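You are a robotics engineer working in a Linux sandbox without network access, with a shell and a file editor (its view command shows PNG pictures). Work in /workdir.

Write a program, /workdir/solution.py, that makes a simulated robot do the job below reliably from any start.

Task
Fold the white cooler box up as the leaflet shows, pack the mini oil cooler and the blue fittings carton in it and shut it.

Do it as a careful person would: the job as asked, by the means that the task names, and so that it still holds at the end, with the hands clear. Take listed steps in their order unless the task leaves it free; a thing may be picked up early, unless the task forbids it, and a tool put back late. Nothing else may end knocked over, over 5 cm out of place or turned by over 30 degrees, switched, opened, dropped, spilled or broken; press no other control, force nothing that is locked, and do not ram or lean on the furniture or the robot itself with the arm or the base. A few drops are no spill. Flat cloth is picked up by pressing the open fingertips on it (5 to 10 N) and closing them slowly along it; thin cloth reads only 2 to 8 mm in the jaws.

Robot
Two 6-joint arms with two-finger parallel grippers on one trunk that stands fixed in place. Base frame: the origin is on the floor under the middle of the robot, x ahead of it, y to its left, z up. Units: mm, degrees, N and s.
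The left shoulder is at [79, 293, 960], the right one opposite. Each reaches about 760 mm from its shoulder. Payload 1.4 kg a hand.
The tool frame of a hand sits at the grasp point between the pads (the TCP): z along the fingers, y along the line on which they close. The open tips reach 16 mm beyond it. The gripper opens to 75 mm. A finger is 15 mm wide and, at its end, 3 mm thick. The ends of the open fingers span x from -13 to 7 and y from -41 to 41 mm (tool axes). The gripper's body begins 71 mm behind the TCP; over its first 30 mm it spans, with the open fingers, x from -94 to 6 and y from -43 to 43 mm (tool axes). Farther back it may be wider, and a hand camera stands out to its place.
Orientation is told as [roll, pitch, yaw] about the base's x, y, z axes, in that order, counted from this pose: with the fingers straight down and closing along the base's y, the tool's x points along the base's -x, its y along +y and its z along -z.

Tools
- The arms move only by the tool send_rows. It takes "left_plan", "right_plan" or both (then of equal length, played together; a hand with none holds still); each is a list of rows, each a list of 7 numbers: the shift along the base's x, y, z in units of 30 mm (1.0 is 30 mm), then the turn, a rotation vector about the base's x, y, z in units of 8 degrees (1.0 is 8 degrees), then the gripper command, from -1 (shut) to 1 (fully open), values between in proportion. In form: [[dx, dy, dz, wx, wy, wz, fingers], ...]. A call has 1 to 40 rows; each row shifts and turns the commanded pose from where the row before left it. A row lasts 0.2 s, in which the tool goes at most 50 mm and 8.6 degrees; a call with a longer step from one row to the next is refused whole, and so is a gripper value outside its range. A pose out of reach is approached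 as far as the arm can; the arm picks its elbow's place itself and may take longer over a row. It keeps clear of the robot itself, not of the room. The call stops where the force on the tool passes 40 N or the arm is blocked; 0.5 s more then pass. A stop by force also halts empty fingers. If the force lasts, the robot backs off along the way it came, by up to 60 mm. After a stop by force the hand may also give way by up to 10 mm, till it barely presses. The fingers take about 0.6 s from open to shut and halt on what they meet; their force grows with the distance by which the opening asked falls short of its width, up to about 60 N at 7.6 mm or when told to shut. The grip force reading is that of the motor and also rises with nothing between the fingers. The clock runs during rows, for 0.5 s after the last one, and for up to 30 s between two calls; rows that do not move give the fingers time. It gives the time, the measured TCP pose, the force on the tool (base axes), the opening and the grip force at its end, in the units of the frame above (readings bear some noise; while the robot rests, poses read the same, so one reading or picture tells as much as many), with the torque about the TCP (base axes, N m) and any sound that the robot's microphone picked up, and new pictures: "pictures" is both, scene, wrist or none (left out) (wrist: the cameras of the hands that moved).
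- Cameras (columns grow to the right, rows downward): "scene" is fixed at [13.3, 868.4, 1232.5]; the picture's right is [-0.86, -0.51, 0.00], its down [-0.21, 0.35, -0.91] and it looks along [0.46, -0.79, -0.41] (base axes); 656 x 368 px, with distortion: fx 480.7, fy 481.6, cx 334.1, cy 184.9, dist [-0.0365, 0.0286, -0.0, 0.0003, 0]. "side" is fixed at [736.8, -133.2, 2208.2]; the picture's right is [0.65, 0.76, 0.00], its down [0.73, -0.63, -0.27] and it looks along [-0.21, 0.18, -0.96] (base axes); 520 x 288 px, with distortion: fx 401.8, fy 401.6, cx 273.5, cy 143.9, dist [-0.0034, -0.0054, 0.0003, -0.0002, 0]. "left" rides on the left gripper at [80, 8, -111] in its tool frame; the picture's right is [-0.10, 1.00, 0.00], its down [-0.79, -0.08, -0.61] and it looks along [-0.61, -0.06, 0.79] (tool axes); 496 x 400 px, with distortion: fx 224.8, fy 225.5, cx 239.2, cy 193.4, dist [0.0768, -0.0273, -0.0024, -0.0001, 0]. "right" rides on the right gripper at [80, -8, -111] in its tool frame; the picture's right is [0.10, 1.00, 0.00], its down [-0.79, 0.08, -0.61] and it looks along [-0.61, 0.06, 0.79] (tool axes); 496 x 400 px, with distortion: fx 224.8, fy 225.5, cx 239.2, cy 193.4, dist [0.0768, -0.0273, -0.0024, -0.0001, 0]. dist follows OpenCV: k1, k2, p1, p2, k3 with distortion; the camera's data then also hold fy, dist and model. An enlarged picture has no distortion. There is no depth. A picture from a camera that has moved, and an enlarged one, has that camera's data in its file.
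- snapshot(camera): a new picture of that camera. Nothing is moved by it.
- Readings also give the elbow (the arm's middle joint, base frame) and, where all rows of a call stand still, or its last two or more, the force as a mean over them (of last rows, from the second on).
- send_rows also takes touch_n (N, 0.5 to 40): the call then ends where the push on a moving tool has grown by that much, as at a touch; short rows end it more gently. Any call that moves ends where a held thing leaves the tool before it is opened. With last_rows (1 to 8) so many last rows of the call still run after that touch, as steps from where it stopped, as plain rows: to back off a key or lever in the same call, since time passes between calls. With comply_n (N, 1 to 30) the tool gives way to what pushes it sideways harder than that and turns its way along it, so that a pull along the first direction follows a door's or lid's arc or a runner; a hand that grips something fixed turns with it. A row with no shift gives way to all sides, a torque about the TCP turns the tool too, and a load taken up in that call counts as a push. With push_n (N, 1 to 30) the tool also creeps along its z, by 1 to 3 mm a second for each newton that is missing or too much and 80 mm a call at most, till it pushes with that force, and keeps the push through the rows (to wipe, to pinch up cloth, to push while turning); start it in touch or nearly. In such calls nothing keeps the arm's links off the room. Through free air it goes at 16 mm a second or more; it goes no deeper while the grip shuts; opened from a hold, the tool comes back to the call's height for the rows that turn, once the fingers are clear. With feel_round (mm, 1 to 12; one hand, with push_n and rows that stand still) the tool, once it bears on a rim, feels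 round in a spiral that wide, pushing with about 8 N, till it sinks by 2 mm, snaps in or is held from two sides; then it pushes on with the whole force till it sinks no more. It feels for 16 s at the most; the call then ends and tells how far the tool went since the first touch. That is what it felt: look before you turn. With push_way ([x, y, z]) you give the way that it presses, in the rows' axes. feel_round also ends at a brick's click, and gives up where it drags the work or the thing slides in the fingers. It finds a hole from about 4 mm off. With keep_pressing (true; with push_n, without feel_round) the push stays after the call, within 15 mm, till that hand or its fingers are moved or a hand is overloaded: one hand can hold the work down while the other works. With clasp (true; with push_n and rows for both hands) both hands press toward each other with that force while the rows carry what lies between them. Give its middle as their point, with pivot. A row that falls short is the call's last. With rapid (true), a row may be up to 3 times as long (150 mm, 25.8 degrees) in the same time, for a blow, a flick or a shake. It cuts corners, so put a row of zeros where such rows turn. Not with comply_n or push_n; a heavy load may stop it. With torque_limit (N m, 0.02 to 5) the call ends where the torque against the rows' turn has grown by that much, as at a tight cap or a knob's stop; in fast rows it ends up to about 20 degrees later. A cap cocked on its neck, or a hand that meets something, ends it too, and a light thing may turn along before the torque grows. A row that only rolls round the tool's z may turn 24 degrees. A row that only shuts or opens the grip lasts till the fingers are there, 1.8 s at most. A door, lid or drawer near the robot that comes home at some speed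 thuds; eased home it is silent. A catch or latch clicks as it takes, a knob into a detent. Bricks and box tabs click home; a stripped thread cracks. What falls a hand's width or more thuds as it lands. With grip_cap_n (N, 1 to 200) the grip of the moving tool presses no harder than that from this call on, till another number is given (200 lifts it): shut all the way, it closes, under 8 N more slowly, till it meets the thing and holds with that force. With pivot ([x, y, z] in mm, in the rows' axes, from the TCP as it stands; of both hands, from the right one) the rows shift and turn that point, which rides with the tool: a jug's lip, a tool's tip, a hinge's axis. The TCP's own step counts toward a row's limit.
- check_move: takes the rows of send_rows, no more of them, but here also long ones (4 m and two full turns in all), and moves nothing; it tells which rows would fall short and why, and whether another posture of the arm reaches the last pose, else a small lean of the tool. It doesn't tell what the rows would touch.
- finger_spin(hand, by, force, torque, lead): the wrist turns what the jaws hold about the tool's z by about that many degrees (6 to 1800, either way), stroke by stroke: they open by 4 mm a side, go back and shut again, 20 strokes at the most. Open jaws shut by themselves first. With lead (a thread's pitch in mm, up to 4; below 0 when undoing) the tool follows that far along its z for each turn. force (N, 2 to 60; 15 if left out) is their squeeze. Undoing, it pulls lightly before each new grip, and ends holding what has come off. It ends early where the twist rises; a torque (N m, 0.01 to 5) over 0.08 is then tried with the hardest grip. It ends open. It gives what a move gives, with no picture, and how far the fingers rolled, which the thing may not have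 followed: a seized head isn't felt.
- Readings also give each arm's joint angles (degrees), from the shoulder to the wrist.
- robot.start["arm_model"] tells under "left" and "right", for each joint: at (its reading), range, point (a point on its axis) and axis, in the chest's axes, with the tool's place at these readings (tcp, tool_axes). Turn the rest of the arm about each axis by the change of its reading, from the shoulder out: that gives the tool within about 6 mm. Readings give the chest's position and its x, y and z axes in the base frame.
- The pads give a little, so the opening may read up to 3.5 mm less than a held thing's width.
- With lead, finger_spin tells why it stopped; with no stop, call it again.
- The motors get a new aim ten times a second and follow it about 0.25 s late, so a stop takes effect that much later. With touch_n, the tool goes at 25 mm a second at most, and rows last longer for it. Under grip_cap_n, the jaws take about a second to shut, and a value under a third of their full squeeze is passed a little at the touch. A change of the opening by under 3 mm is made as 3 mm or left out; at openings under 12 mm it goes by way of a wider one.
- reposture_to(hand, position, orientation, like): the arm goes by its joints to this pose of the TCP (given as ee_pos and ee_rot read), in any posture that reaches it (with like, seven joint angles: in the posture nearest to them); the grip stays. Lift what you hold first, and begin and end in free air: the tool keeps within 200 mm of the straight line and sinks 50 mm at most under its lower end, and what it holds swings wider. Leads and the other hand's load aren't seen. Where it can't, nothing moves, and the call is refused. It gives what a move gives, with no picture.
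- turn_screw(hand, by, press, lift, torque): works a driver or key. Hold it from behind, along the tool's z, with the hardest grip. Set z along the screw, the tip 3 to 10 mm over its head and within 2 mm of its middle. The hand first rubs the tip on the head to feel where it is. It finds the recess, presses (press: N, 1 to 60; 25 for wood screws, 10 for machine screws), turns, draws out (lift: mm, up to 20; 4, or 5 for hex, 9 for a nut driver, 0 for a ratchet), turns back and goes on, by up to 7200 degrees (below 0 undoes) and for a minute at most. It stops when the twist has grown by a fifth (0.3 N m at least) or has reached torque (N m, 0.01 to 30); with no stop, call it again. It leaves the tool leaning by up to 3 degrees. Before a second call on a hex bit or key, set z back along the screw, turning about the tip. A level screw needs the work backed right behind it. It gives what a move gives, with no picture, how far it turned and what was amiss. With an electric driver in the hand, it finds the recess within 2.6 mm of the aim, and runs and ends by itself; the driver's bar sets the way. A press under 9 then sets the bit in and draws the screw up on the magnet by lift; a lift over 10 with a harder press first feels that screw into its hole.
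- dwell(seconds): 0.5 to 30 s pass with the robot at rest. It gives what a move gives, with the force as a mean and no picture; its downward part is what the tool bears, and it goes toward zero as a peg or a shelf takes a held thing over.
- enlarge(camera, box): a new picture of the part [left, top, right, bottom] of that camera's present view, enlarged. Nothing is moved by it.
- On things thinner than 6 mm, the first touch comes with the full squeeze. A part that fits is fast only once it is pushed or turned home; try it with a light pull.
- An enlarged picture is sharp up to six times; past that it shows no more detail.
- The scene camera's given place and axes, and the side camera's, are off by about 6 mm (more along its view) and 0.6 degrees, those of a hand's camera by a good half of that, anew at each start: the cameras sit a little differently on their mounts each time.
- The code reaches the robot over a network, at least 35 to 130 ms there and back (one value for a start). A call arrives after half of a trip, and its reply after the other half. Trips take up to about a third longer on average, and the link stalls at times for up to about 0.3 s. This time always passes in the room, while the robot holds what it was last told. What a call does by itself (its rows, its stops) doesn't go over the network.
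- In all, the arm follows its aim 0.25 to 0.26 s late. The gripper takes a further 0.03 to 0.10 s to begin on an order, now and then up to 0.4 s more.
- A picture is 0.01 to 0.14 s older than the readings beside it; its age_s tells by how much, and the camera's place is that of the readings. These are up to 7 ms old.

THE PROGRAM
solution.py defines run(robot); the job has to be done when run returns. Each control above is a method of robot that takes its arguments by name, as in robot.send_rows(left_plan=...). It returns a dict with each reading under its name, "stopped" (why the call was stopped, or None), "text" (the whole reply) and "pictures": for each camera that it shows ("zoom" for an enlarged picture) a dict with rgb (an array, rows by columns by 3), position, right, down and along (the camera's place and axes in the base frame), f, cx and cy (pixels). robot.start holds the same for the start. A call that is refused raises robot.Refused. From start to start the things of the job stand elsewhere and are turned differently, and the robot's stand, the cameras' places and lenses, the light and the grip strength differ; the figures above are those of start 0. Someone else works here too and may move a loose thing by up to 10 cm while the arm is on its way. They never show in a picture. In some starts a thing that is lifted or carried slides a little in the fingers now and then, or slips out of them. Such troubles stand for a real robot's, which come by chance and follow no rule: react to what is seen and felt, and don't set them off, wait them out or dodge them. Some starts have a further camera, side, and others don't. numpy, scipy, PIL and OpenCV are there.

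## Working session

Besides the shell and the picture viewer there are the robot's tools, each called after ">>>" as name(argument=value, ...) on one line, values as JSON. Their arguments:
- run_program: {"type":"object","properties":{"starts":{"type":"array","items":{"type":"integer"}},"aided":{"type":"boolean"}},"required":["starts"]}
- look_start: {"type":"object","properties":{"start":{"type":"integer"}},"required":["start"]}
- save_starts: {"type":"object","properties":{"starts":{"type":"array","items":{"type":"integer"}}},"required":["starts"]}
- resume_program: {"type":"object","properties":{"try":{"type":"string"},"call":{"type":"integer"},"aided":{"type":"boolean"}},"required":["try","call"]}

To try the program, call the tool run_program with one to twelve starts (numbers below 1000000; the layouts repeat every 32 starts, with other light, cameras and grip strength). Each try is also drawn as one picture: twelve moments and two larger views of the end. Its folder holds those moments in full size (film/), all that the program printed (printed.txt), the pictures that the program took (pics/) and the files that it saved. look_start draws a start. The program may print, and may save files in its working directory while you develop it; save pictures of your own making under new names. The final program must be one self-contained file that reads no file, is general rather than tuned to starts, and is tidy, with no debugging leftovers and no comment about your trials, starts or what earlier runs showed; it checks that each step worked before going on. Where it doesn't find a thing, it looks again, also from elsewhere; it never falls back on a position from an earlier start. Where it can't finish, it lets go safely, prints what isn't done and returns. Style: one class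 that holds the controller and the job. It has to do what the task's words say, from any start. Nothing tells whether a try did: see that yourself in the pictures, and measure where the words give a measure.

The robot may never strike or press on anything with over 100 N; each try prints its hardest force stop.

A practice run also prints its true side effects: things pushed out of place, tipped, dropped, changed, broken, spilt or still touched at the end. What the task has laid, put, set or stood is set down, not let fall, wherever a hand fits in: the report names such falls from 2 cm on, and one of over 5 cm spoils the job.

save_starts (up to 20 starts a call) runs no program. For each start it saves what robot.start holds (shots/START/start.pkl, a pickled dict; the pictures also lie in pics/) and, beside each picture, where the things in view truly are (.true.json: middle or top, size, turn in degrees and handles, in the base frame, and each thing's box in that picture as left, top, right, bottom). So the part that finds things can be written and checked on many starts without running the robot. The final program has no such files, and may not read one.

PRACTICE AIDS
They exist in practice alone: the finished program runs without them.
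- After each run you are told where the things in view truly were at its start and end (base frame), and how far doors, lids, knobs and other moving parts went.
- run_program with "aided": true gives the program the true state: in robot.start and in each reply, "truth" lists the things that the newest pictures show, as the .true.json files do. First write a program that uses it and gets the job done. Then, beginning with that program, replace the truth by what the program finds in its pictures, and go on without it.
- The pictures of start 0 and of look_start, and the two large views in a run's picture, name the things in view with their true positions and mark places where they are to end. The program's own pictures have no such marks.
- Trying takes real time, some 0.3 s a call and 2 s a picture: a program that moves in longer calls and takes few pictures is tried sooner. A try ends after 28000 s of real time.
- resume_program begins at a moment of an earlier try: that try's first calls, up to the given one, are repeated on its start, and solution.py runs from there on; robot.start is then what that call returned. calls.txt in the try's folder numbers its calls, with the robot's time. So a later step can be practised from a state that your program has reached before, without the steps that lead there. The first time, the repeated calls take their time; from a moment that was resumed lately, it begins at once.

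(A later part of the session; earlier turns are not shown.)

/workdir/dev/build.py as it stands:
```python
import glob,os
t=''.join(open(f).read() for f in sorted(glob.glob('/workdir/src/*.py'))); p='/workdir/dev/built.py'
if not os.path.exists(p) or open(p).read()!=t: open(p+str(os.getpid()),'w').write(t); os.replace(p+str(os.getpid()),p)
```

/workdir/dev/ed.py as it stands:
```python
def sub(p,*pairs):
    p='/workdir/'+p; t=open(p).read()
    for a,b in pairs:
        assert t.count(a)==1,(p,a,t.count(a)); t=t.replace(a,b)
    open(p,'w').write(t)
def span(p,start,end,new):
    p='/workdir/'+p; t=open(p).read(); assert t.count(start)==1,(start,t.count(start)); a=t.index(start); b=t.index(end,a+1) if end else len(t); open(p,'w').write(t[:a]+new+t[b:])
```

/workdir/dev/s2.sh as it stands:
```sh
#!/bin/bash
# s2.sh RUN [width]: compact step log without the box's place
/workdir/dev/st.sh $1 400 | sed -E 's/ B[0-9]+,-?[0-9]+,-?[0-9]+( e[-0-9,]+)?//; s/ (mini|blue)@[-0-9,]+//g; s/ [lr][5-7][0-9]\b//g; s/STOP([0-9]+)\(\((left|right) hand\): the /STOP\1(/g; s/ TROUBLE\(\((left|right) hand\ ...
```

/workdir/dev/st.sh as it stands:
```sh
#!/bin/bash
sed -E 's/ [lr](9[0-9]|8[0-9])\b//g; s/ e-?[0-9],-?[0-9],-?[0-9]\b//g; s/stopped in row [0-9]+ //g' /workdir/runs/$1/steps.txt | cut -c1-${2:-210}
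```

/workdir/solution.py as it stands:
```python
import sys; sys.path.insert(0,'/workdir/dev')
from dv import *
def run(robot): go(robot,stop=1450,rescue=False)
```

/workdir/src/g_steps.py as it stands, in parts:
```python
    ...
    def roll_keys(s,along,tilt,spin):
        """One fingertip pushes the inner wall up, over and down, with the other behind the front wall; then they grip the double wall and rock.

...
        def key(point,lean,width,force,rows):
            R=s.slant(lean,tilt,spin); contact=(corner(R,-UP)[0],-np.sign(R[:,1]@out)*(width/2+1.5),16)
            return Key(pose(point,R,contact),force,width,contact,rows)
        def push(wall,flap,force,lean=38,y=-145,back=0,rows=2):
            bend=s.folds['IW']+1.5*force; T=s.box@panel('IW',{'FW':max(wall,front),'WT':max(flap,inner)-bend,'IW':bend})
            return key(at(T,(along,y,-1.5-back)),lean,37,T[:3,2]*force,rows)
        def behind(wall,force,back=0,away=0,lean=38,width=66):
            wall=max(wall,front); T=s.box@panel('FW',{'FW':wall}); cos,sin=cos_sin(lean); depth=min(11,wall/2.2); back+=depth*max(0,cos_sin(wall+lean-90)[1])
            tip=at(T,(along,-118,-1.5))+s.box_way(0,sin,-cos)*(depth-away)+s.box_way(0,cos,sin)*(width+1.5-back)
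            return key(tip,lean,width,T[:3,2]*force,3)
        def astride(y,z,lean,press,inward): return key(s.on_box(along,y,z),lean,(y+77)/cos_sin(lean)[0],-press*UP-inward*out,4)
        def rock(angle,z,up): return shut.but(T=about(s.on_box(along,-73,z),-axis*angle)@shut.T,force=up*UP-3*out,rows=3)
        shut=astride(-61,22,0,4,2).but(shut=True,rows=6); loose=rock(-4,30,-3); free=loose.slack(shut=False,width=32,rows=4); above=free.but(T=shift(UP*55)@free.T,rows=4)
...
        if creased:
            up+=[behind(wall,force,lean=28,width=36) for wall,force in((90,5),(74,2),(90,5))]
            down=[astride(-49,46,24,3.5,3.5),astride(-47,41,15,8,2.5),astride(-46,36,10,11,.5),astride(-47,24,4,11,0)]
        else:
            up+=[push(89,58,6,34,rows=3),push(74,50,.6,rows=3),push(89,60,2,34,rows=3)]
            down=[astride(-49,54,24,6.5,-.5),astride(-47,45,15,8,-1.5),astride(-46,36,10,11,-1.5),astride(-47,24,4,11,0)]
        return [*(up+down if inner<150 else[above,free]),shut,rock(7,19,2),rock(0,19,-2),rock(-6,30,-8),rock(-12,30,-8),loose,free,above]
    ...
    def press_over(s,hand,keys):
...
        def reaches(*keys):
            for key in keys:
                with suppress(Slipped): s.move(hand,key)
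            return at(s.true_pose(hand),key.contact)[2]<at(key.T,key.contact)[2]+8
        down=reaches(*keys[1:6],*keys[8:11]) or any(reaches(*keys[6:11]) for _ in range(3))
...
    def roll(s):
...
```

```bash
cd /workdir; cp -r src /tmp/src_090; python3 - <<'E'
import sys; sys.path.insert(0,'dev')
from ed import *
sub('src/g_steps.py',
("def push(wall,flap,force,lean=38,y=-145,back=0,rows=2):\n            bend=s.folds['IW']+1.5*force;","def push(wall,flap,force,lean=38,y=-139-6*creased,back=0,rows=2):\n            bend=s.folds['IW']+1.1*force;"),
("push(front/2+47,inner+7,1.5),push(89,inner+12,2.3)]","push(front/2+47,inner+7,1.6),push(89,inner+12,2.6)]"),
("up+=[push(89,58,6,34,rows=3),push(74,50,.6,rows=3),push(89,60,2,34,rows=3)]","up+=[push(89,58,8,34,rows=3),push(74,50,.8,rows=3),push(89,60,2.7,34,rows=3)]"),
("down=[astride(-49,54,24,6.5,-.5),astride(-47,45,15,8,-1.5),astride(-46,36,10,11,-1.5),astride(-47,24,4,11,0)]","down=[astride(-55,53,24,9,0),astride(-53,46,15,11.5,-1),astride(-52,38,10,14,-1),astride(-47,24,4,12,2)]"),
("for times in(1,1.6,2.2))","for times in(1,1.5,2))"))
E
python3 dev/build.py; printf "import sys; sys.path.insert(0,'/workdir/dev')\nfrom e10 import *\ndef run(robot): go(robot,resume=['086','090'],cls=X,stop=20,rescue=False)\n" > solution.py; grep -n -E " 53[0-3]\." runs/090_start36/calls.txt; cd dev; python3 -c "
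import pickle,built
S=pickle.load(open('/workdir/runs/090_start36/snaps.pkl','rb'))
for n in (254,275): print(n,S[n]['last']['time'],S[n]['last']['right_ee_pos'])"
```

```text
302:302 530.1 s send_rows
303:303 532.3 s send_rows
304:304 532.4 s snapshot
305:305 532.6 s snapshot
254 497.6 [349.6, -113.0, 827.4]
275 532.3 [396.5, -94.3, 857.6]
```

```bash
cd /workdir; cat solution.py; cat dev/e10.py | head -50; diff -r /tmp/src_090 src; ls runs 2>/dev/null | tail -5; ls
```

```text
import sys; sys.path.insert(0,'/workdir/dev')
from e10 import *
def run(robot): go(robot,resume=['086','090'],cls=X,stop=20,rescue=False)
from dv import *
class X(Dev):
    def stow(s,name): raise Unfinished('enough')
diff -r /tmp/src_090/g_steps.py src/g_steps.py
86,87c86,87
<         def push(wall,flap,force,lean=38,y=-145,back=0,rows=2):
<             bend=s.folds['IW']+1.5*force; T=s.box@panel('IW',{'FW':max(wall,front),'WT':max(flap,inner)-bend,'IW':bend})
---
>         def push(wall,flap,force,lean=38,y=-139-6*creased,back=0,rows=2):
>             bend=s.folds['IW']+1.1*force; T=s.box@panel('IW',{'FW':max(wall,front),'WT':max(flap,inner)-bend,'IW':bend})
97c97
<         else: up=[push(0,0,0,y=-168,back=16),push(0,0,0,back=9),push(front+6,inner+2,.6),push(front/2+47,inner+7,1.5),push(89,inner+12,2.3)]
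---
>         else: up=[push(0,0,0,y=-168,back=16),push(0,0,0,back=9),push(front+6,inner+2,.6),push(front/2+47,inner+7,1.6),push(89,inner+12,2.6)]
102,103c102,103
<             up+=[push(89,58,6,34,rows=3),push(74,50,.6,rows=3),push(89,60,2,34,rows=3)]
<             down=[astride(-49,54,24,6.5,-.5),astride(-47,45,15,8,-1.5),astride(-46,36,10,11,-1.5),astride(-47,24,4,11,0)]
---
>             up+=[push(89,58,8,34,rows=3),push(74,50,.8,rows=3),push(89,60,2.7,34,rows=3)]
>             down=[astride(-55,53,24,9,0),astride(-53,46,15,11.5,-1),astride(-52,38,10,14,-1),astride(-47,24,4,12,2)]
115c115
<         if not(down and any(reaches(keys[11].but(force=keys[11].force*times,rows=4)) for times in(1,1.6,2.2))): raise Trouble('the inner wall does not go down')
---
>         if not(down and any(reaches(keys[11].but(force=keys[11].force*times,rows=4)) for times in(1,1.5,2))): raise Trouble('the inner wall does not go down')
089_start34
090_start33
090_start36
090_start38
090_start48
dev
pics
runs
shots
solution.py
src
start0
```

```bash
cd /workdir; sed -n 70,175p src/g_steps.py
```

```text
    def ears(s,name):
        overs={152:0,**{over:40-over*.1 for over in(120,95,70) if over>s.folds[name]*1.75+40}}
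        spots=[(0,0),(50,0),(-50,0),(0,185),(0,-94),(50,185),(-50,185),(0,94),(0,265)]; swept=[cloud({**s.folds,name:angle},[name]) for angle in(45,90,150)]
        return variants(s.ear_keys,name,tilt=spread(.2,12,24),spin=EITHER,gain={0:0,28:4},over=overs),HINGE,partial(s.pins_on,spots,12,swept)
    def ear(s,name):
        hand,keys=s.begin(*s.ears(name)); s.expect(**{name:s.folds[name]}); s.move(hand,keys[1]); s.move(hand,keys[2],grip_cap_n=30)
        if s.width(hand)<1: raise Trouble('the ear is not in the fingers')
        s.expect(**{name:85}); s.tried[name]+=1; s.move(hand,*keys[3:8]); s.call('dwell',seconds=4); s.move(hand,*keys[8:],grip_cap_n=200)
    def roll_keys(s,along,tilt,spin):
        """One fingertip pushes the inner wall up, over and down, with the other behind the front wall; then they grip the double wall and rock.

        Once the wall top is creased, the inner wall gives little hold to push on, so the other fingertip stands the front wall up."""
        _,out,axis=s.crease_line('FW'); front,inner=s.folds['FW'],s.folds['WT']+s.folds['IW']; creased,hangs=inner>48,inner>78
        def key(point,lean,width,force,rows):
            R=s.slant(lean,tilt,spin); contact=(corner(R,-UP)[0],-np.sign(R[:,1]@out)*(width/2+1.5),16)
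            return Key(pose(point,R,contact),force,width,contact,rows)
        def push(wall,flap,force,lean=38,y=-139-6*creased,back=0,rows=2):
            bend=s.folds['IW']+1.1*force; T=s.box@panel('IW',{'FW':max(wall,front),'WT':max(flap,inner)-bend,'IW':bend})
            return key(at(T,(along,y,-1.5-back)),lean,37,T[:3,2]*force,rows)
        def behind(wall,force,back=0,away=0,lean=38,width=66):
            wall=max(wall,front); T=s.box@panel('FW',{'FW':wall}); cos,sin=cos_sin(lean); depth=min(11,wall/2.2); back+=depth*max(0,cos_sin(wall+lean-90)[1])
            tip=at(T,(along,-118,-1.5))+s.box_way(0,sin,-cos)*(depth-away)+s.box_way(0,cos,sin)*(width+1.5-back)
            return key(tip,lean,width,T[:3,2]*force,3)
        def astride(y,z,lean,press,inward): return key(s.on_box(along,y,z),lean,(y+77)/cos_sin(lean)[0],-press*UP-inward*out,4)
        def rock(angle,z,up): return shut.but(T=about(s.on_box(along,-73,z),-axis*angle)@shut.T,force=up*UP-3*out,rows=3)
        shut=astride(-61,22,0,4,2).but(shut=True,rows=6); loose=rock(-4,30,-3); free=loose.slack(shut=False,width=32,rows=4); above=free.but(T=shift(UP*55)@free.T,rows=4)
        if hangs: up=[behind(0,0,7,30),behind(0,0,7),behind(front+6,1),behind(front/2+47,3),behind(89,5)]
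        else: up=[push(0,0,0,y=-168,back=16),push(0,0,0,back=9),push(front+6,inner+2,.6),push(front/2+47,inner+7,1.6),push(89,inner+12,2.6)]
        if creased:
            up+=[behind(wall,force,lean=28,width=36) for wall,force in((90,5),(74,2),(90,5))]
            down=[astride(-49,46,24,3.5,3.5),astride(-47,41,15,8,2.5),astride(-46,36,10,11,.5),astride(-47,24,4,11,0)]
        else:
            up+=[push(89,58,8,34,rows=3),push(74,50,.8,rows=3),push(89,60,2.7,34,rows=3)]
            down=[astride(-55,53,24,9,0),astride(-53,46,15,11.5,-1),astride(-52,38,10,14,-1),astride(-47,24,4,12,2)]
        return [*(up+down if inner<150 else[above,free]),shut,rock(7,19,2),rock(0,19,-2),rock(-6,30,-8),rock(-12,30,-8),loose,free,above]
    def rolls(s):
        swept=[cloud({**s.folds,'FW':90,'WT':0,'IW':angle},['FW','IW']) for angle in(60,90)]
        return variants(s.roll_keys,along=spread(.05,20),tilt=spread(.15,12,25),spin=EITHER),HINGE,s.base_pins(swept)
    def press_over(s,hand,keys):
        """Brings the inner wall down. The ears may prop it up; they spring back if it is eased off. A stiff crease takes more force."""
        def reaches(*keys):
            for key in keys:
                with suppress(Slipped): s.move(hand,key)
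            return at(s.true_pose(hand),key.contact)[2]<at(key.T,key.contact)[2]+8
        down=reaches(*keys[1:6],*keys[8:11]) or any(reaches(*keys[6:11]) for _ in range(3))
        if not(down and any(reaches(keys[11].but(force=keys[11].force*times,rows=4)) for times in(1,1.5,2))): raise Trouble('the inner wall does not go down')
    def roll(s):
        hand,keys=s.begin(*s.rolls()); s.outcomes=[*UNROLLED,{name:s.folds[name] for name in chain('IW')},ROLLED]; s.expect(spread=7,FW=50,WT=38,IW=10)
        *over,grip,back,upright,forth,further,loose,free,above=keys
        if len(over)>2: s.press_over(hand,over)
        else: s.move(hand,over[1])
        s.move(hand,grip,grip_cap_n=40)
        if not 6<s.width(hand)<30: raise Trouble('the wall is not in the fingers')
        for _ in range(3):
            if s.width(hand)>12: s.move(hand,back,upright,grip_cap_n=50)
        for key in(forth,further):
            if s.clicks<2: s.move(hand,key,grip_cap_n=40)
        s.move(hand,loose); s.move(hand,free,above,grip_cap_n=200)
    def seat_keys(s,along,tilt,spin):
        """The shut fingertips press on the wall top, which drives the tabs home."""
        return touch_down(pressing(s.on_box(along,-69,48),s.slant(0,tilt,spin),-25*UP))
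    def seats(s): return variants(s.seat_keys,along=spread(.05,30),tilt=spread(.15,12,25),spin=EITHER),HINGE
    def seat(s):
        hand,keys=s.begin(*s.seats()); s.move(hand,*keys[1:]); s.call('dwell',seconds=1)
        if s.miss(hand)[2]>18: raise Trouble('the fingers have slid off the wall')
        s.seated+=1; s.expect()
    def carry_keys(s,goal,side,along,tilt,spin):
        """The box is dragged by one of its standing sides."""
        way=HINGE[side][2][0]; T=panel(side,s.folds); R=T[:3,:3]@axes((-way,tan(tilt),0),(0,spin,0))
        def key(t,width,depth=18,**more): return Key(between(s.box,goal,t)@pose(at(T,(way*(136.5-depth),along,0)),R),width=width,**more)
        return [key(0,26,-14),key(0,26,rows=3),key(0,3,rows=5,shut=True),*(key(t,3,force=-1.5*UP,shut=True,rows=2) for t in(.25,.5,.75,1)),key(1,22,rows=2),key(1,22,-14)]
    def carries(s,goal):
        return variants(s.carry_keys,goal,side={'RS':0,'LS':0},along={20:0,0:1,-25:2},tilt=spread(.1,15,30),spin=EITHER),HINGE
    def carry(s,goal):
        hand,keys=s.begin(*s.carries(goal)); s.move(hand,keys[1]); s.expect(goal)
        s.move(hand,*keys[2:7],grip_cap_n=30); s.settle(hand,3,1); s.move(hand,*keys[7:],grip_cap_n=200)
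    def slides(s,hand,goal,press=12.5):
        """For each spot of the flat blank by which a hand can slide it to a goal: (cost, spot, keys, spheres)."""
        obstacles=s.obstacles()
        for spot in whole([(115,0),(115,-95),(115,92),(105,195),(50,-145),(45,267),(55,94)]):
            if abs(spot[0])>110 and s.folds['RS' if spot[0]>0 else 'LS']>5: continue
            points=np.array([at(between(s.box,goal,t),(*spot,1.5)) for t in np.linspace(0,1,5)])
            for lean in(12,24,36,48):
                keys=[pressing(point,leaning(hand,point,lean,-45*SIDE[hand]),press*(.56*way/(norm(way)+.7)-UP),rows=3) for point,way in zip(points,np.gradient(points,axis=0))]
                room=s.room(hand,keys,obstacles)
                if room: yield lean+8*s.tried[hand,spot],spot,keys,room[0]; break
    def slide_plan(s,goal):
        best=(np.inf,)
        for pair in itertools.product(*(s.slides(hand,goal) for hand in HANDS)):
            costs,spots,keys,taken=zip(*pair); span=norm(np.subtract(*spots)); distance=min(map(gap,*taken)); cost=sum(costs)-min(span,300)*.3+max(0,30-distance)
            if span>180 and distance>0 and cost<best[0]: best=(cost,spots,dict(zip(HANDS,keys)))
        if len(best)==1: raise NoRoom
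        return best[1:]
    def slide(s,goal):
        """Both hands press on the flat blank and slide it."""
        def both(keys,step=30): s.play({hand:s.rows(hand,keys(hand),step) for hand in HANDS})
        spots,keys=s.slide_plan(goal); s.tried.update(zip(HANDS,spots)); was=s.box; s.rise(); s.goto({h:s.hover(h,keys[h][0]) for h in HANDS}); s.check(*HANDS)
        if apart(s.box,was)[0]>14: raise Trouble('the blank has moved')
        down=keys['left'][0].force[2]*UP; count=1+int(max(apart(path[0].T,path[-1].T)[0] for path in keys.values())/35); s.expect(goal)
        both(lambda h:touch_down(keys[h][0].but(force=down))); both(lambda h:[keys[h][0].but(rows=2)]+[key.but(rows=count) for key in keys[h][1:]],99)
        both(lambda h:[s.key[h].but(T=s.true_pose(h),force=down,rows=2)],99)
    def shift_keys(s,name,goal,tilt,spin,end,play):
        """One of the goods is taken by its long sides and set down at a goal, either way round."""
        start,width=s.goods[name],SIZE[name][1]; goal=goal@TF(rot(UP*end),ZERO); grasp=pose(UP*9,axes((tan(tilt),0,-1),(spin,0,0)))
        def key(T,z,width,**more): return Key(shift(UP*z)@T@grasp,width=width,**more)
        hold=partial(key,width=width,shut=True)
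```

>>> resume_program(try="086_start34", call=324, aided=true)

```text
start 34: the program ran to its end; ended at 651 s after 57 calls; force stops 0; side effects: none; picture: runs/091_start34/film.png
truly, at the start (base frame, mm): white cooler box middle [399.0, 226.0, 741.0], turned -40.0 degrees; mini oil cooler middle [420.0, -91.0, 753.0], turned 22.0 degrees; white cooler box inside top [400.0, 227.0, 743.0], turned -40.0 degrees; blue fittings carton middle [328.0, 9.0, 753.0], turned 11.0 degrees; white cooler box left side middle [312.0, 300.0, 741.0], turned to 0.0 degrees (shut 90.0, open 0.0); white cooler box left front ear middle [249.0, 226.0, 741.0], turned to -0.0 degrees (shut 90.0, open 0.0); white cooler box left back ear middle [372.0, 371.0, 741.0], turned to 0.0 degrees (shut 90.0, open 0.0); white cooler box front wall middle [337.0, 154.0, 741.0], turned to -0.0 degrees (shut 90.0, open 0.0); white cooler box back wall middle [460.0, 297.0, 741.0], turned to -0.0 degrees (shut 90.0, open 0.0); white cooler box wall top middle [321.0, 134.0, 741.0], turned to -0.0 degrees (shut 90.0, open 0.0); white cooler box inner wall middle [304.0, 115.0, 741.0], turned to 0.0 degrees (shut 90.0, open 0.0); white cooler box left lid wing middle [440.0, 435.0, 741.0], turned to 0.0 degrees (shut 90.0, open 0.0); white cooler box lid middle [517.0, 365.0, 741.0], turned to 0.0 degrees (shut 90.0, open 0.0); white cooler box right side middle [485.0, 152.0, 741.0], turned to 0.0 degrees (shut 90.0, open 0.0); white cooler box right front ear middle [423.0, 78.0, 741.0], turned to -0.0 degrees (shut 90.0, open 0.0); white cooler box right back ear middle [546.0, 223.0, 741.0], turned to 0.0 degrees (shut 90.0, open 0.0)
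truly, at the end (base frame, mm): white cooler box middle [340.0, 29.0, 741.0], turned 16.0 degrees; mini oil cooler middle [592.0, -170.0, 753.0], turned -1.0 degrees; white cooler box inside top [339.0, 31.0, 743.0], turned 16.0 degrees; blue fittings carton middle [434.0, -181.0, 753.0], turned -1.0 degrees; white cooler box right lid wing middle [388.0, 237.0, 742.0], turned to 0.2 degrees (shut 90.0, open 0.0); white cooler box lid flap middle [265.0, 286.0, 742.0], turned to 0.2 degrees (shut 90.0, open 0.0); white cooler box lid middle [289.0, 205.0, 742.0], turned to -0.2 degrees (shut 90.0, open 0.0); white cooler box right back ear middle [385.0, 114.0, 765.0], turned to 87.0 degrees (shut 90.0, open 0.0); white cooler box inner wall middle [370.0, -77.0, 804.0], turned to 4.3 degrees (shut 90.0, open 0.0); white cooler box back wall middle [314.0, 120.0, 742.0], turned to 0.2 degrees (shut 90.0, open 0.0); white cooler box wall top middle [368.0, -68.0, 780.0], turned to 13.7 degrees (shut 90.0, open 0.0); white cooler box right side middle [429.0, 55.0, 764.0], turned to 87.4 degrees (shut 90.0, open 0.0); white cooler box left back ear middle [256.0, 77.0, 765.0], turned to 87.6 degrees (shut 90.0, open 0.0); white cooler box left lid wing middle [188.0, 179.0, 742.0], turned to 0.2 degrees (shut 90.0, open 0.0); white cooler box front wall middle [364.0, -53.0, 759.0], turned to 51.8 degrees (shut 90.0, open 0.0); white cooler box left front ear middle [297.0, -55.0, 765.0], turned to 88.0 degrees (shut 90.0, open 0.0)
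truly, parts that move: white cooler box left side turns from 90 (shut) to 0 (open) degrees: 0 at the start, 0 to 87.9 on the way, 87.1 at the end; white cooler box left front ear turns from 90 (shut) to 0 (open) degrees: -0 at the start, -0 to 93.1 on the way, 88 at the end; white cooler box left back ear turns from 90 (shut) to 0 (open) degrees: 0 at the start, 0 to 87.6 on the way, 87.6 at the end; white cooler box front wall turns from 90 (shut) to 0 (open) degrees: -0 at the start, -0 to 90.8 on the way, 51.8 at the end; white cooler box back wall turns from 90 (shut) to 0 (open) degrees: -0 at the start, -0 to 0.2 on the way, 0.2 at the end; white cooler box wall top turns from 90 (shut) to 0 (open) degrees: -0 at the start, -0 to 23.4 on the way, 13.7 at the end; white cooler box inner wall turns from 90 (shut) to 0 (open) degrees: 0 at the start, 0 to 8 on the way, 4.3 at the end; white cooler box left lid wing turns from 90 (shut) to 0 (open) degrees: 0 at the start, 0 to 0.2 on the way, 0.2 at the end
 UNFINISHED Unfinished('stop') t650 real 163
```

```bash
cd /workdir; dev/s2.sh 091_start34 220 | tail -20; cat dev/tr.sh; dev/tr.sh 091_start34 0 40 | cut -c1-230
```

```text
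 >355,75,-50 >365,150,-90 roll:R(20,0,-1) TROUBLE(the wall is not in the fingers) DECIDE(52,9,9) r49! FW52-0 RF88-10 [349 t650]
 UNFINISHED Unfinished('stop')
#!/bin/bash
# tr.sh RUN a b [hand to drop]
awk -v a=$2 -v b=$3 '$1>=a&&$1<=b' /workdir/runs/$1/trace.txt | sed -E "s/ ${4:-x} want [^F]*F[^ ]* w[0-9.]*//" | cut -c1-170
```

```bash
cd /workdir; wc -l runs/091_start34/trace.txt; cut -c1-260 runs/091_start34/trace.txt | head -50
```

```text
42 runs/091_start34/trace.txt
295 t565 l want -0,30,81 at -1,30,82 F-0,0,-0 w0.0 r want 20,-158,98 at 21,-158,100 F2,-1,-1 w36.8 |  B340,28,16 t0
298 t569 l want -0,30,16 at -1,28,16 F-0,-1,-2 w0.0 |  B340,28,16 t0
299 t569 l want -0,30,16 at -2,31,14 F-0,0,0 w0.0 |  B340,28,16 t0
300 t570 l want -0,30,16 at 1,29,17 F1,0,-1 w0.0 |  B340,28,16 t0
301 t572 l want -0,30,2 at -2,35,-2 F2,0,-12 w0.0 |  B340,28,16 t0
302 t573 l want -0,30,2 at -2,35,-2 F1,0,-11 w0.0 r want 20,-158,48 at 19,-159,46 F1,0,-0 w36.8 |  B340,28,16 t0
303 t574 r want 20,-158,48 at 19,-158,48 F2,-0,-0 w36.8 |  B340,28,16 t0
305 t576 l want 0,30,2 at -2,36,-3 F1,1,-11 w0.0 r want 20,-158,48 at 20,-158,48 F2,-0,1 w36.8 |  B340,28,16 t0
306 t577 l want 0,30,2 at -2,36,-3 F1,1,-12 w0.0 r want 20,-133,32 at 23,-134,34 F0,-1,0 w36.8 |  B340,28,16 t0
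307 t578 l want 0,30,2 at -3,36,-3 F1,1,-13 w0.0 r want 20,-122,44 at 18,-122,39 F1,1,1 w36.8 | FW38 B340,28,16 t0
308 t579 l want 0,30,2 at -3,35,-3 F0,-0,-12 w0.0 r want 20,-96,62 at 19,-97,55 F-2,2,2 w36.6 | FW61 WT16 B340,28,16 t0
309 t580 l want 0,30,2 at -5,35,-3 F-1,-2,-14 w0.0 r want 20,-64,66 at 18,-66,60 F1,2,0 w36.8 | LF90 FW90 RF90 B340,28,16 t0
310 t581 l want 0,30,2 at -4,35,-3 F0,-2,-13 w0.0 r want 20,-55,60 at 18,-66,53 F2,6,-4 w36.6 | LF93 WT23 RF92 B340,28,16 t0
311 t583 l want 0,30,2 at -4,35,-3 F1,-1,-14 w0.0 r want 20,-55,53 at 18,-70,50 F1,3,-10 w24.4 | WT18 RF92 B340,28,16 t0
312 t584 l want 0,30,2 at -3,36,-3 F-0,-0,-13 w0.0 r want 20,-53,46 at 18,-70,49 F3,3,-16 w24.4 |  B340,28,16 t0
313 t586 l want 0,30,2 at -3,36,-3 F1,-0,-12 w0.0 r want 20,-52,38 at 18,-69,49 F2,4,-20 w24.4 |  B340,28,16 t0
314 t587 l want 0,30,2 at -3,35,-3 F1,-2,-15 w0.0 r want 20,-73,63 at 17,-79,52 F1,1,2 w36.4 | LF89 FW80 WT14 RF89 B340,28,16 t0
315 t588 l want 0,30,2 at -3,35,-3 F1,-0,-13 w0.0 r want 20,-54,58 at 17,-68,52 F2,6,-5 w36.3 | LF91 FW91 WT17 RF91 B340,28,16 t0
316 t590 l want 0,30,2 at -3,37,-3 F1,1,-12 w0.0 r want 20,-55,53 at 18,-69,50 F1,5,-11 w24.3 |  B340,28,16 t0
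317 t591 l want 0,30,2 at -2,36,-3 F1,1,-12 w0.0 r want 20,-53,46 at 17,-70,50 F1,3,-14 w24.3 |  B340,28,16 t0
318 t593 l want 0,30,2 at -2,36,-3 F-0,0,-11 w0.0 r want 20,-52,38 at 18,-69,49 F2,4,-19 w24.1 |  B340,28,16 t0
319 t595 l want 0,30,2 at -3,36,-3 F2,-1,-15 w0.0 r want 20,-73,63 at 17,-78,55 F1,2,-1 w37.2 | LF89 FW82 WT14 RF89 B340,28,16 t0
320 t596 l want 0,30,2 at -3,35,-3 F1,-1,-14 w0.0 r want 20,-54,58 at 16,-68,52 F2,6,-4 w37.0 | LF90 FW91 WT16 RF90 B340,28,16 t0
321 t597 l want 0,30,2 at -2,36,-2 F1,0,-11 w0.0 r want 20,-55,53 at 17,-70,50 F-0,3,-11 w24.4 | WT17 B340,28,16 t0
322 t599 l want 0,30,2 at -2,36,-3 F1,1,-11 w0.0 r want 20,-53,46 at 16,-69,49 F4,3,-14 w24.4 |  B340,28,16 t0
323 t600 l want 0,30,2 at -2,37,-3 F-0,2,-12 w0.0 r want 20,-52,38 at 16,-69,49 F1,4,-22 w24.3 |  B340,28,16 t0
324 t602 l want 0,30,2 at -3,36,-3 F0,0,-13 w0.0 r want 20,-73,63 at 15,-79,51 F2,1,1 w36.9 | LF89 FW80 WT14 RF89 B340,28,16 t0
325 t603 l want 0,30,2 at -2,36,-3 F1,0,-14 w0.0 r want 20,-54,58 at 15,-68,52 F1,7,-5 w36.8 | LF91 FW91 WT16 RF91 B340,28,16 t0
326 t605 l want 0,30,2 at -2,36,-3 F1,1,-12 w0.0 r want 20,-55,53 at 16,-69,50 F2,3,-12 w23.7 | WT18 B340,28,16 t0
327 t606 l want 0,30,2 at -2,36,-3 F0,3,-11 w0.0 r want 20,-53,46 at 15,-69,50 F2,4,-16 w23.7 |  B340,28,16 t0
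328 t608 l want 0,30,2 at -2,36,-3 F2,-0,-13 w0.0 r want 20,-52,38 at 8,-82,4 F-1,1,-2 w26.2 | FW89 WT16 B340,29,16 t0
329 t609 l want 0,30,2 at -2,36,-3 F1,-2,-14 w0.0 r want 20,-47,24 at 8,-81,5 F1,8,-6 w29.4 | LF93 FW91 WT20 RF93 B340,29,16 t0
330 t611 l want 0,30,2 at -2,36,-2 F2,-2,-16 w0.0 r want 20,-61,22 at 14,-71,10 F2,4,-0 w0.1 | LF90 WT23 IW8 RF90 B340,29,16 t0
331 t614 r want 20,-61,110 at 22,-68,104 F-1,0,0 w13.3 | LF88 FW52 WT14 IW4 RF88 B340,29,16 t0
332 t616 l want -0,50,105 at 3,52,107 F-0,2,2 w0.0 |  B340,29,16 t0
333 t621 l want 18,138,239 at 23,138,242 F1,-0,2 w75.0 r want -81,-187,239 at -80,-187,236 F-1,-1,-1 w75.0 |  B340,29,16 t0
338 t635 l want 17,136,239 at 21,136,241 F-1,1,-1 w75.0 r want -85,-188,239 at -85,-189,237 F-0,-1,0 w75.0 |  B340,29,16 t0
341 t640 l want 31,132,239 at 30,131,239 F-1,1,-1 w75.0 r want -71,-193,239 at -72,-193,239 F-1,0,-0 w75.0 |  B340,29,16 t0
344 t645 l want 107,139,288 at 108,138,285 F2,-0,0 w75.0 r want -13,-242,288 at -13,-242,288 F1,-0,1 w75.0 |  B340,29,16 t0
347 t650 l want 115,231,228 at 114,230,226 F-2,2,-0 w75.0 r want -59,-322,228 at -61,-322,226 F-1,0,0 w75.0 |  B340,29,16 t0
##  >355,75,-50 >365,150,-90 roll:R(20,0,-1) l76 r77 r62 TROUBLE(the wall is not in the fingers) l92 r79 l95 r76 DECIDE(52,9,9) l92 r77 l92 r77 l80 r99 l93 r72 l86 r49! B340,29,16 e-0,6,1 FW52-0 RF88-10 [349 t650]
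##  UNFINISHED Unfinished('stop')
```

```bash
cd /workdir; cp /tmp/src_090/*.py src/; python3 dev/build.py; dev/s2.sh 090_start36 250 | sed -n 12,40p; cat dev/dv.py | head -120 | cut -c1-200
```

```text
 earRF:R(-24,1,0,152) RF87+0 [168 t339]
 earLF:R(0,-1,28,152) LF88-1 [190 t380]
 earLB:R(0,-1,28,152) LB88-0 [208 t419]
 earRB:L(0,1,0,152) RB87+1 [227 t456]
 nipWT:R(26,-7,1,42) WT4-1 IW6-0 [239 t477]
 nipWT:R(26,0,1,42) WT4+12 IW22-14 RF81+6 [254 t498]
 hoistWT:R(-22,0,1,15,75) FW39+0 WT6+8 IW20-9 RF87-0 [275 t532]
 roll:R(20,0,-1) DECIDE(53,39,60) r0! FW52+1 WT32+4 IW69-5 [319 t607]
 roll:R(0,25,-1) DECIDE(53,42,61) r0! [364 t687]
 roll:R(-20,25,-1) l49 DECIDE(53,41,63) r0! [406 t766]
 roll:R(0,0,-1) DECIDE(53,42,61) r0! IW71-6 [449 t842]
 roll:R(0,-12,-1) DECIDE(53,41,63) r0! [493 t921]
 roll:R(-20,12,-1) NOTALLOWED roll:R(-20,-12,-1) DECIDE(53,43,62) r0! IW72-5 [538 t1009]
 roll:R(-20,0,-1) DECIDE(53,40,64) r0! [583 t1092]
 roll:R(20,25,-1) DECIDE(53,33,72) r0! [628 t1174]
 roll:R(0,12,-1) DECIDE(53,43,62) r0! IW72-6 [673 t1255]
 roll:R(20,12,-1) r43 DECIDE(53,42,63) r0! IW72-5 [716 t1335]
 roll:R(-20,25,-1) DECIDE(53,36,69) r0! [759 t1415]
 UNFINISHED Unfinished('lock the front wall')
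"""dev subclass of the built Job: logging, comparison with the truth, resume"""
import sys,pickle,copy,time,os,traceback
import built
from built import *
np.set_printoptions(precision=1,suppress=True,linewidth=200)
SHORT={'left side':'LS','right side':'RS','left front ear':'LF','right front ear':'RF','left back ear':'LB','right back ear':'RB','front wall':'FW','wall top':'WT','inner wall':'IW','back wall':'BW','
PV={'LS':(-91.5,0),'RS':(91.5,0),'FW':(0,-71.6),'BW':(0,71.5)}
SKIP=('jl','robot','views','snaps','trace','skip','rescue','stop','t0')
def fmt(v): return ','.join('%.0f'%x for x in v)
class Dev(Job):
    friction=False; rescue=True; skip=0; stop=999
    def __init__(s,robot,resume=None):
        s.views=[]; s.jl=[]; s.snaps={}; s.trace=[]; s.t0=time.time()
        if resume:
            s.__dict__.update(pickle.load(open('/workdir/runs/%s/snaps.pkl'%resume[0],'rb'))[resume[1]]); s.robot=robot; s.__dict__.setdefault('trail',dict.fromkeys(HANDS,FRICTION)); s.__dict__.setdef
            return
        s.n=0; s.tf={}; s.tb=None; s.tg={}; s.line=''; s.index=0; s.depth=0; s.tilt=0; super().__init__(robot); s.truth(robot.start)
    def truth(s,r):
        T={}
        for t in r.get('truth',[]):
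            n=t['name']
            if n in SIZE: s.tg[n]=np.r_[t['centre'],t['yaw'],t.get('tilt',0)]
            elif n=='white cooler box': T['']=t
            elif 'now' in t:
                k=SHORT.get(n.replace('white cooler box','').strip(' :,-()').replace("'s ",''))
                if k: T[k]=t; s.tf[k]=t['now']
        if '' in T:
            c=T['']['centre']; s.tb=np.r_[c[:2],T['']['yaw']]; s.tilt=T[''].get('tilt',0); A=np.array([(0,0)]+[PV[n] for n in PV if n in T],float); B=np.array([c[:2]]+[T[n]['pivot'][:2] for n in PV if
            if len(A)>2:
                z=((B-B.mean(0))@[1,1j]*np.conj((A-A.mean(0))@[1,1j])).sum(); z/=abs(z); o=B.mean(0)@[1,1j]-z*(A.mean(0)@[1,1j]); s.tb=np.array([o.real,o.imag,np.degrees(np.angle(z))])
    def call(s,name,**k):
        r=super().call(name,**k); s.n+=1; s.truth(r)
        for key,text in r.items():
            if 'out of reach' in key: s.say('SHORT%d(%s)'%(s.n,text[:90]))
        if r.get('heard'): s.say('HEARD(%s)'%r['heard'])
        if r.get('stopped'): s.trace.append('%d STOPTEXT '%s.n+r['text'][:420].replace('\n',' | ')); s.say('STOP%d(%s)'%(s.n,r['stopped'][:50]))
        if name=='send_rows':
            for h in HANDS:
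                if h+'_plan' in k: s.jl.append((s.n,h,ik(h,s.commanded[h]),s.joints_for(h,s.key[h].T),s.joints(h),s.lag[h].copy(),s.key[h].force,s.miss(h)))
            B=inv(lying(*s.tb)) if s.tb is not None else np.eye(4)
            s.trace.append('%d t%.0f '%(s.n,r['time'])+' '.join('%s want %s at %s F%s w%.1f'%(h[0],fmt(at(inv(s.box)@s.key[h].T,s.key[h].contact)),fmt(at(inv(s.box)@s.true_pose(h),s.key[h].contact)),f
                +' | '+' '.join('%s%.0f'%kv for kv in s.tf.items() if abs(kv[1]-s.__dict__.setdefault('shown',{}).get(kv[0],0))>.9)+' B%s t%s'%(fmt(s.tb) if s.tb is not None else'',s.tilt)); s.shown=d
        return r
    def say(s,t): s.line+=' '+t
    def flush(s):
        if s.line: print(s.line.strip()[:230],flush=True); s.trace.append('## '+s.line)
        s.line=''
    def fit(s,view,*search,**more):
        rec=dict(n=s.n,view=view,search=search,state=s.state.copy(),cov=s.covariance.copy(),card=dict(s.card),goods=dict(s.goods),tf=dict(s.tf),tb=s.tb,tg=dict(s.tg),last={k:v for k,v in s.last.items(
        ok=super().fit(view,*search,**more); met=s.align(view,s.state,s.unsure(),(2.5,))[2]; rec.update(view=None,name=view.name,camera=view.camera,after=s.state.copy(),ok=ok); s.views.append(rec)
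        s.say('%s%d%s'%(view.name[0],met*99.9,'' if ok else'!')); return ok
    def choose(s,options,*a,**k):
        r=super().choose(options,*a,**k); m=r[1]; s.say('%s%s:%s(%s)'%(m.func.__name__[:-5],''.join(x[:3] for x in m.args if isinstance(x,str)),r[0][0].upper(),','.join(map(str,m.keywords.values()))))
    def goto(s,goal):
        try: super().goto(goal)
        except Short: s.say('GOTOSHORT'); raise
    def allows(s,hand,keys):
        ok=super().allows(hand,keys)
        if not ok: s.say('NOTALLOWED')
        return ok
    def decide(s,views,outcomes): super().decide(views,outcomes); s.say('DECIDE(%s)'%fmt([s.folds[n] for n in outcomes[0]]))
    def slide(s,goal): super().slide(goal); s.say('slid to %s'%fmt(planar(goal)))
    def let_go(s): s.say('TROUBLE(%s)'%str(sys.exc_info()[1])[:40]); super().let_go()
    def compare(s):
        if s.tb is None: return
        e=s.state[BOX]-s.tb; e[2]=(e[2]+180)%360-180; was=s.__dict__.get('told',{}); s.told=dict(s.tf); bad={}
        s.say('B%s e%s'%(fmt(s.tb),fmt(e)))
        for n,a in s.tf.items():
            d=s.folds[n]-a
            if abs(a-was.get(n,0))>3 or abs(d)>5: s.say('%s%.0f%+.0f%s'%(n,a,d,'?'*(n in s.unsure())))
            if abs(d)>7 or n in s.unsure(): bad[n]=a
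        if s.rescue and(bad or norm(e[:2])>30):
            st=s.state.copy(); s.say('RESCUE')
            if norm(e[:2])>30: st[BOX]=s.tb; s.doubt(BOX,(10,10,3))
            for n,a in bad.items(): st[FOLD[n]]=a; s.covariance[FOLD[n]]=s.covariance[:,FOLD[n]]=0; s.doubt(FOLD[n],2)
            s.believe(st)
    def spot(s,name,views,radius):
        ok=super().spot(name,views,radius)
        if ok and name in s.tg:
            g=s.tg[name]; e=planar(inv(lying(g[0],g[1],g[3]))@lying(*s.tb)@inv(s.box)@s.goods[name]); e[2]=(e[2]+90)%180-90; s.say('%s@%s e%s'%(name[:4],fmt(g),fmt(e)))
        elif not ok: s.say('%s!%d'%(name[:4],radius))
        return ok
    def fit_fingers(s,hand): ok=super().fit_fingers(hand); s.say('ff%s%d'%(hand[0],ok)); return ok
    def snap(s):
        s.snaps[s.n]=copy.deepcopy({k:v for k,v in s.__dict__.items() if k not in SKIP}); s.snaps[s.n]['last'].pop('pictures',None); s.say('[%d t%.0f]'%(s.n,s.last['time']))
    def review(s):
        try: super().review()
        except Unfinished:
            s.say('LOST')
            if not s.rescue: raise
            for n in s.missing: g=s.tg[n]; s.goods[n]=lying(g[0],g[1],g[3],g[2]-13)
            s.missing=set()
        s.compare(); s.snap(); s.flush()
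        if s.last['time']>s.stop: raise Unfinished('stop')
    def top(s,f,*a,**k):
        if s.depth==0:
            s.index+=1
            if s.index<s.skip: return
        s.depth+=1
        try: f(*a,**k)
        finally: s.depth-=1
    def survey(s):
        def f(): Job.survey(s); s.probe(); s.say('edges %s'%fmt(s.edges)); s.compare(); s.index+=1; s.snap(); s.index-=1; s.flush()
        s.top(f)
    def probe(s):
        if not s.friction: return
        out=[]
        def goq(Q,n=2):
            P={}
            for h,q in Q.items():
                T=fk(h,q); was=s.commanded[h]; s.commanded[h]=T; P[h+'_plan']=[(np.r_[(T[:3,3]-was[:3,3])/30/n,rotvec(T[:3,:3]@was[:3,:3].T)/8/n,1]).tolist()]*n
            s.call('send_rows',**P)
        for x,y,lean in((330,200,5),(480,160,30)):
            P={h:np.array([x,SIDE[h]*y,850.]) for h in HANDS}; s.goto({h:Key(pose(P[h],leaning(h,P[h],lean)),width=75) for h in HANDS}); Q={h:ik(h,s.commanded[h]) for h in HANDS}; w=np.array([1,1,-1,1
            for a in(3,0,None,-3,0,None,.3,.6,.3,0,-.3,-.6,-.9,-1.2,-1.5):
                if a is None: s.call('dwell',seconds=2)
                else: goq({h:Q[h]+a*w for h in HANDS})
                out.append((x,a,{h:(s.joints(h)-Q[h])*w for h in HANDS}))
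        pickle.dump(out,open('probe.pkl','wb'))
    def bring(s,places):
```

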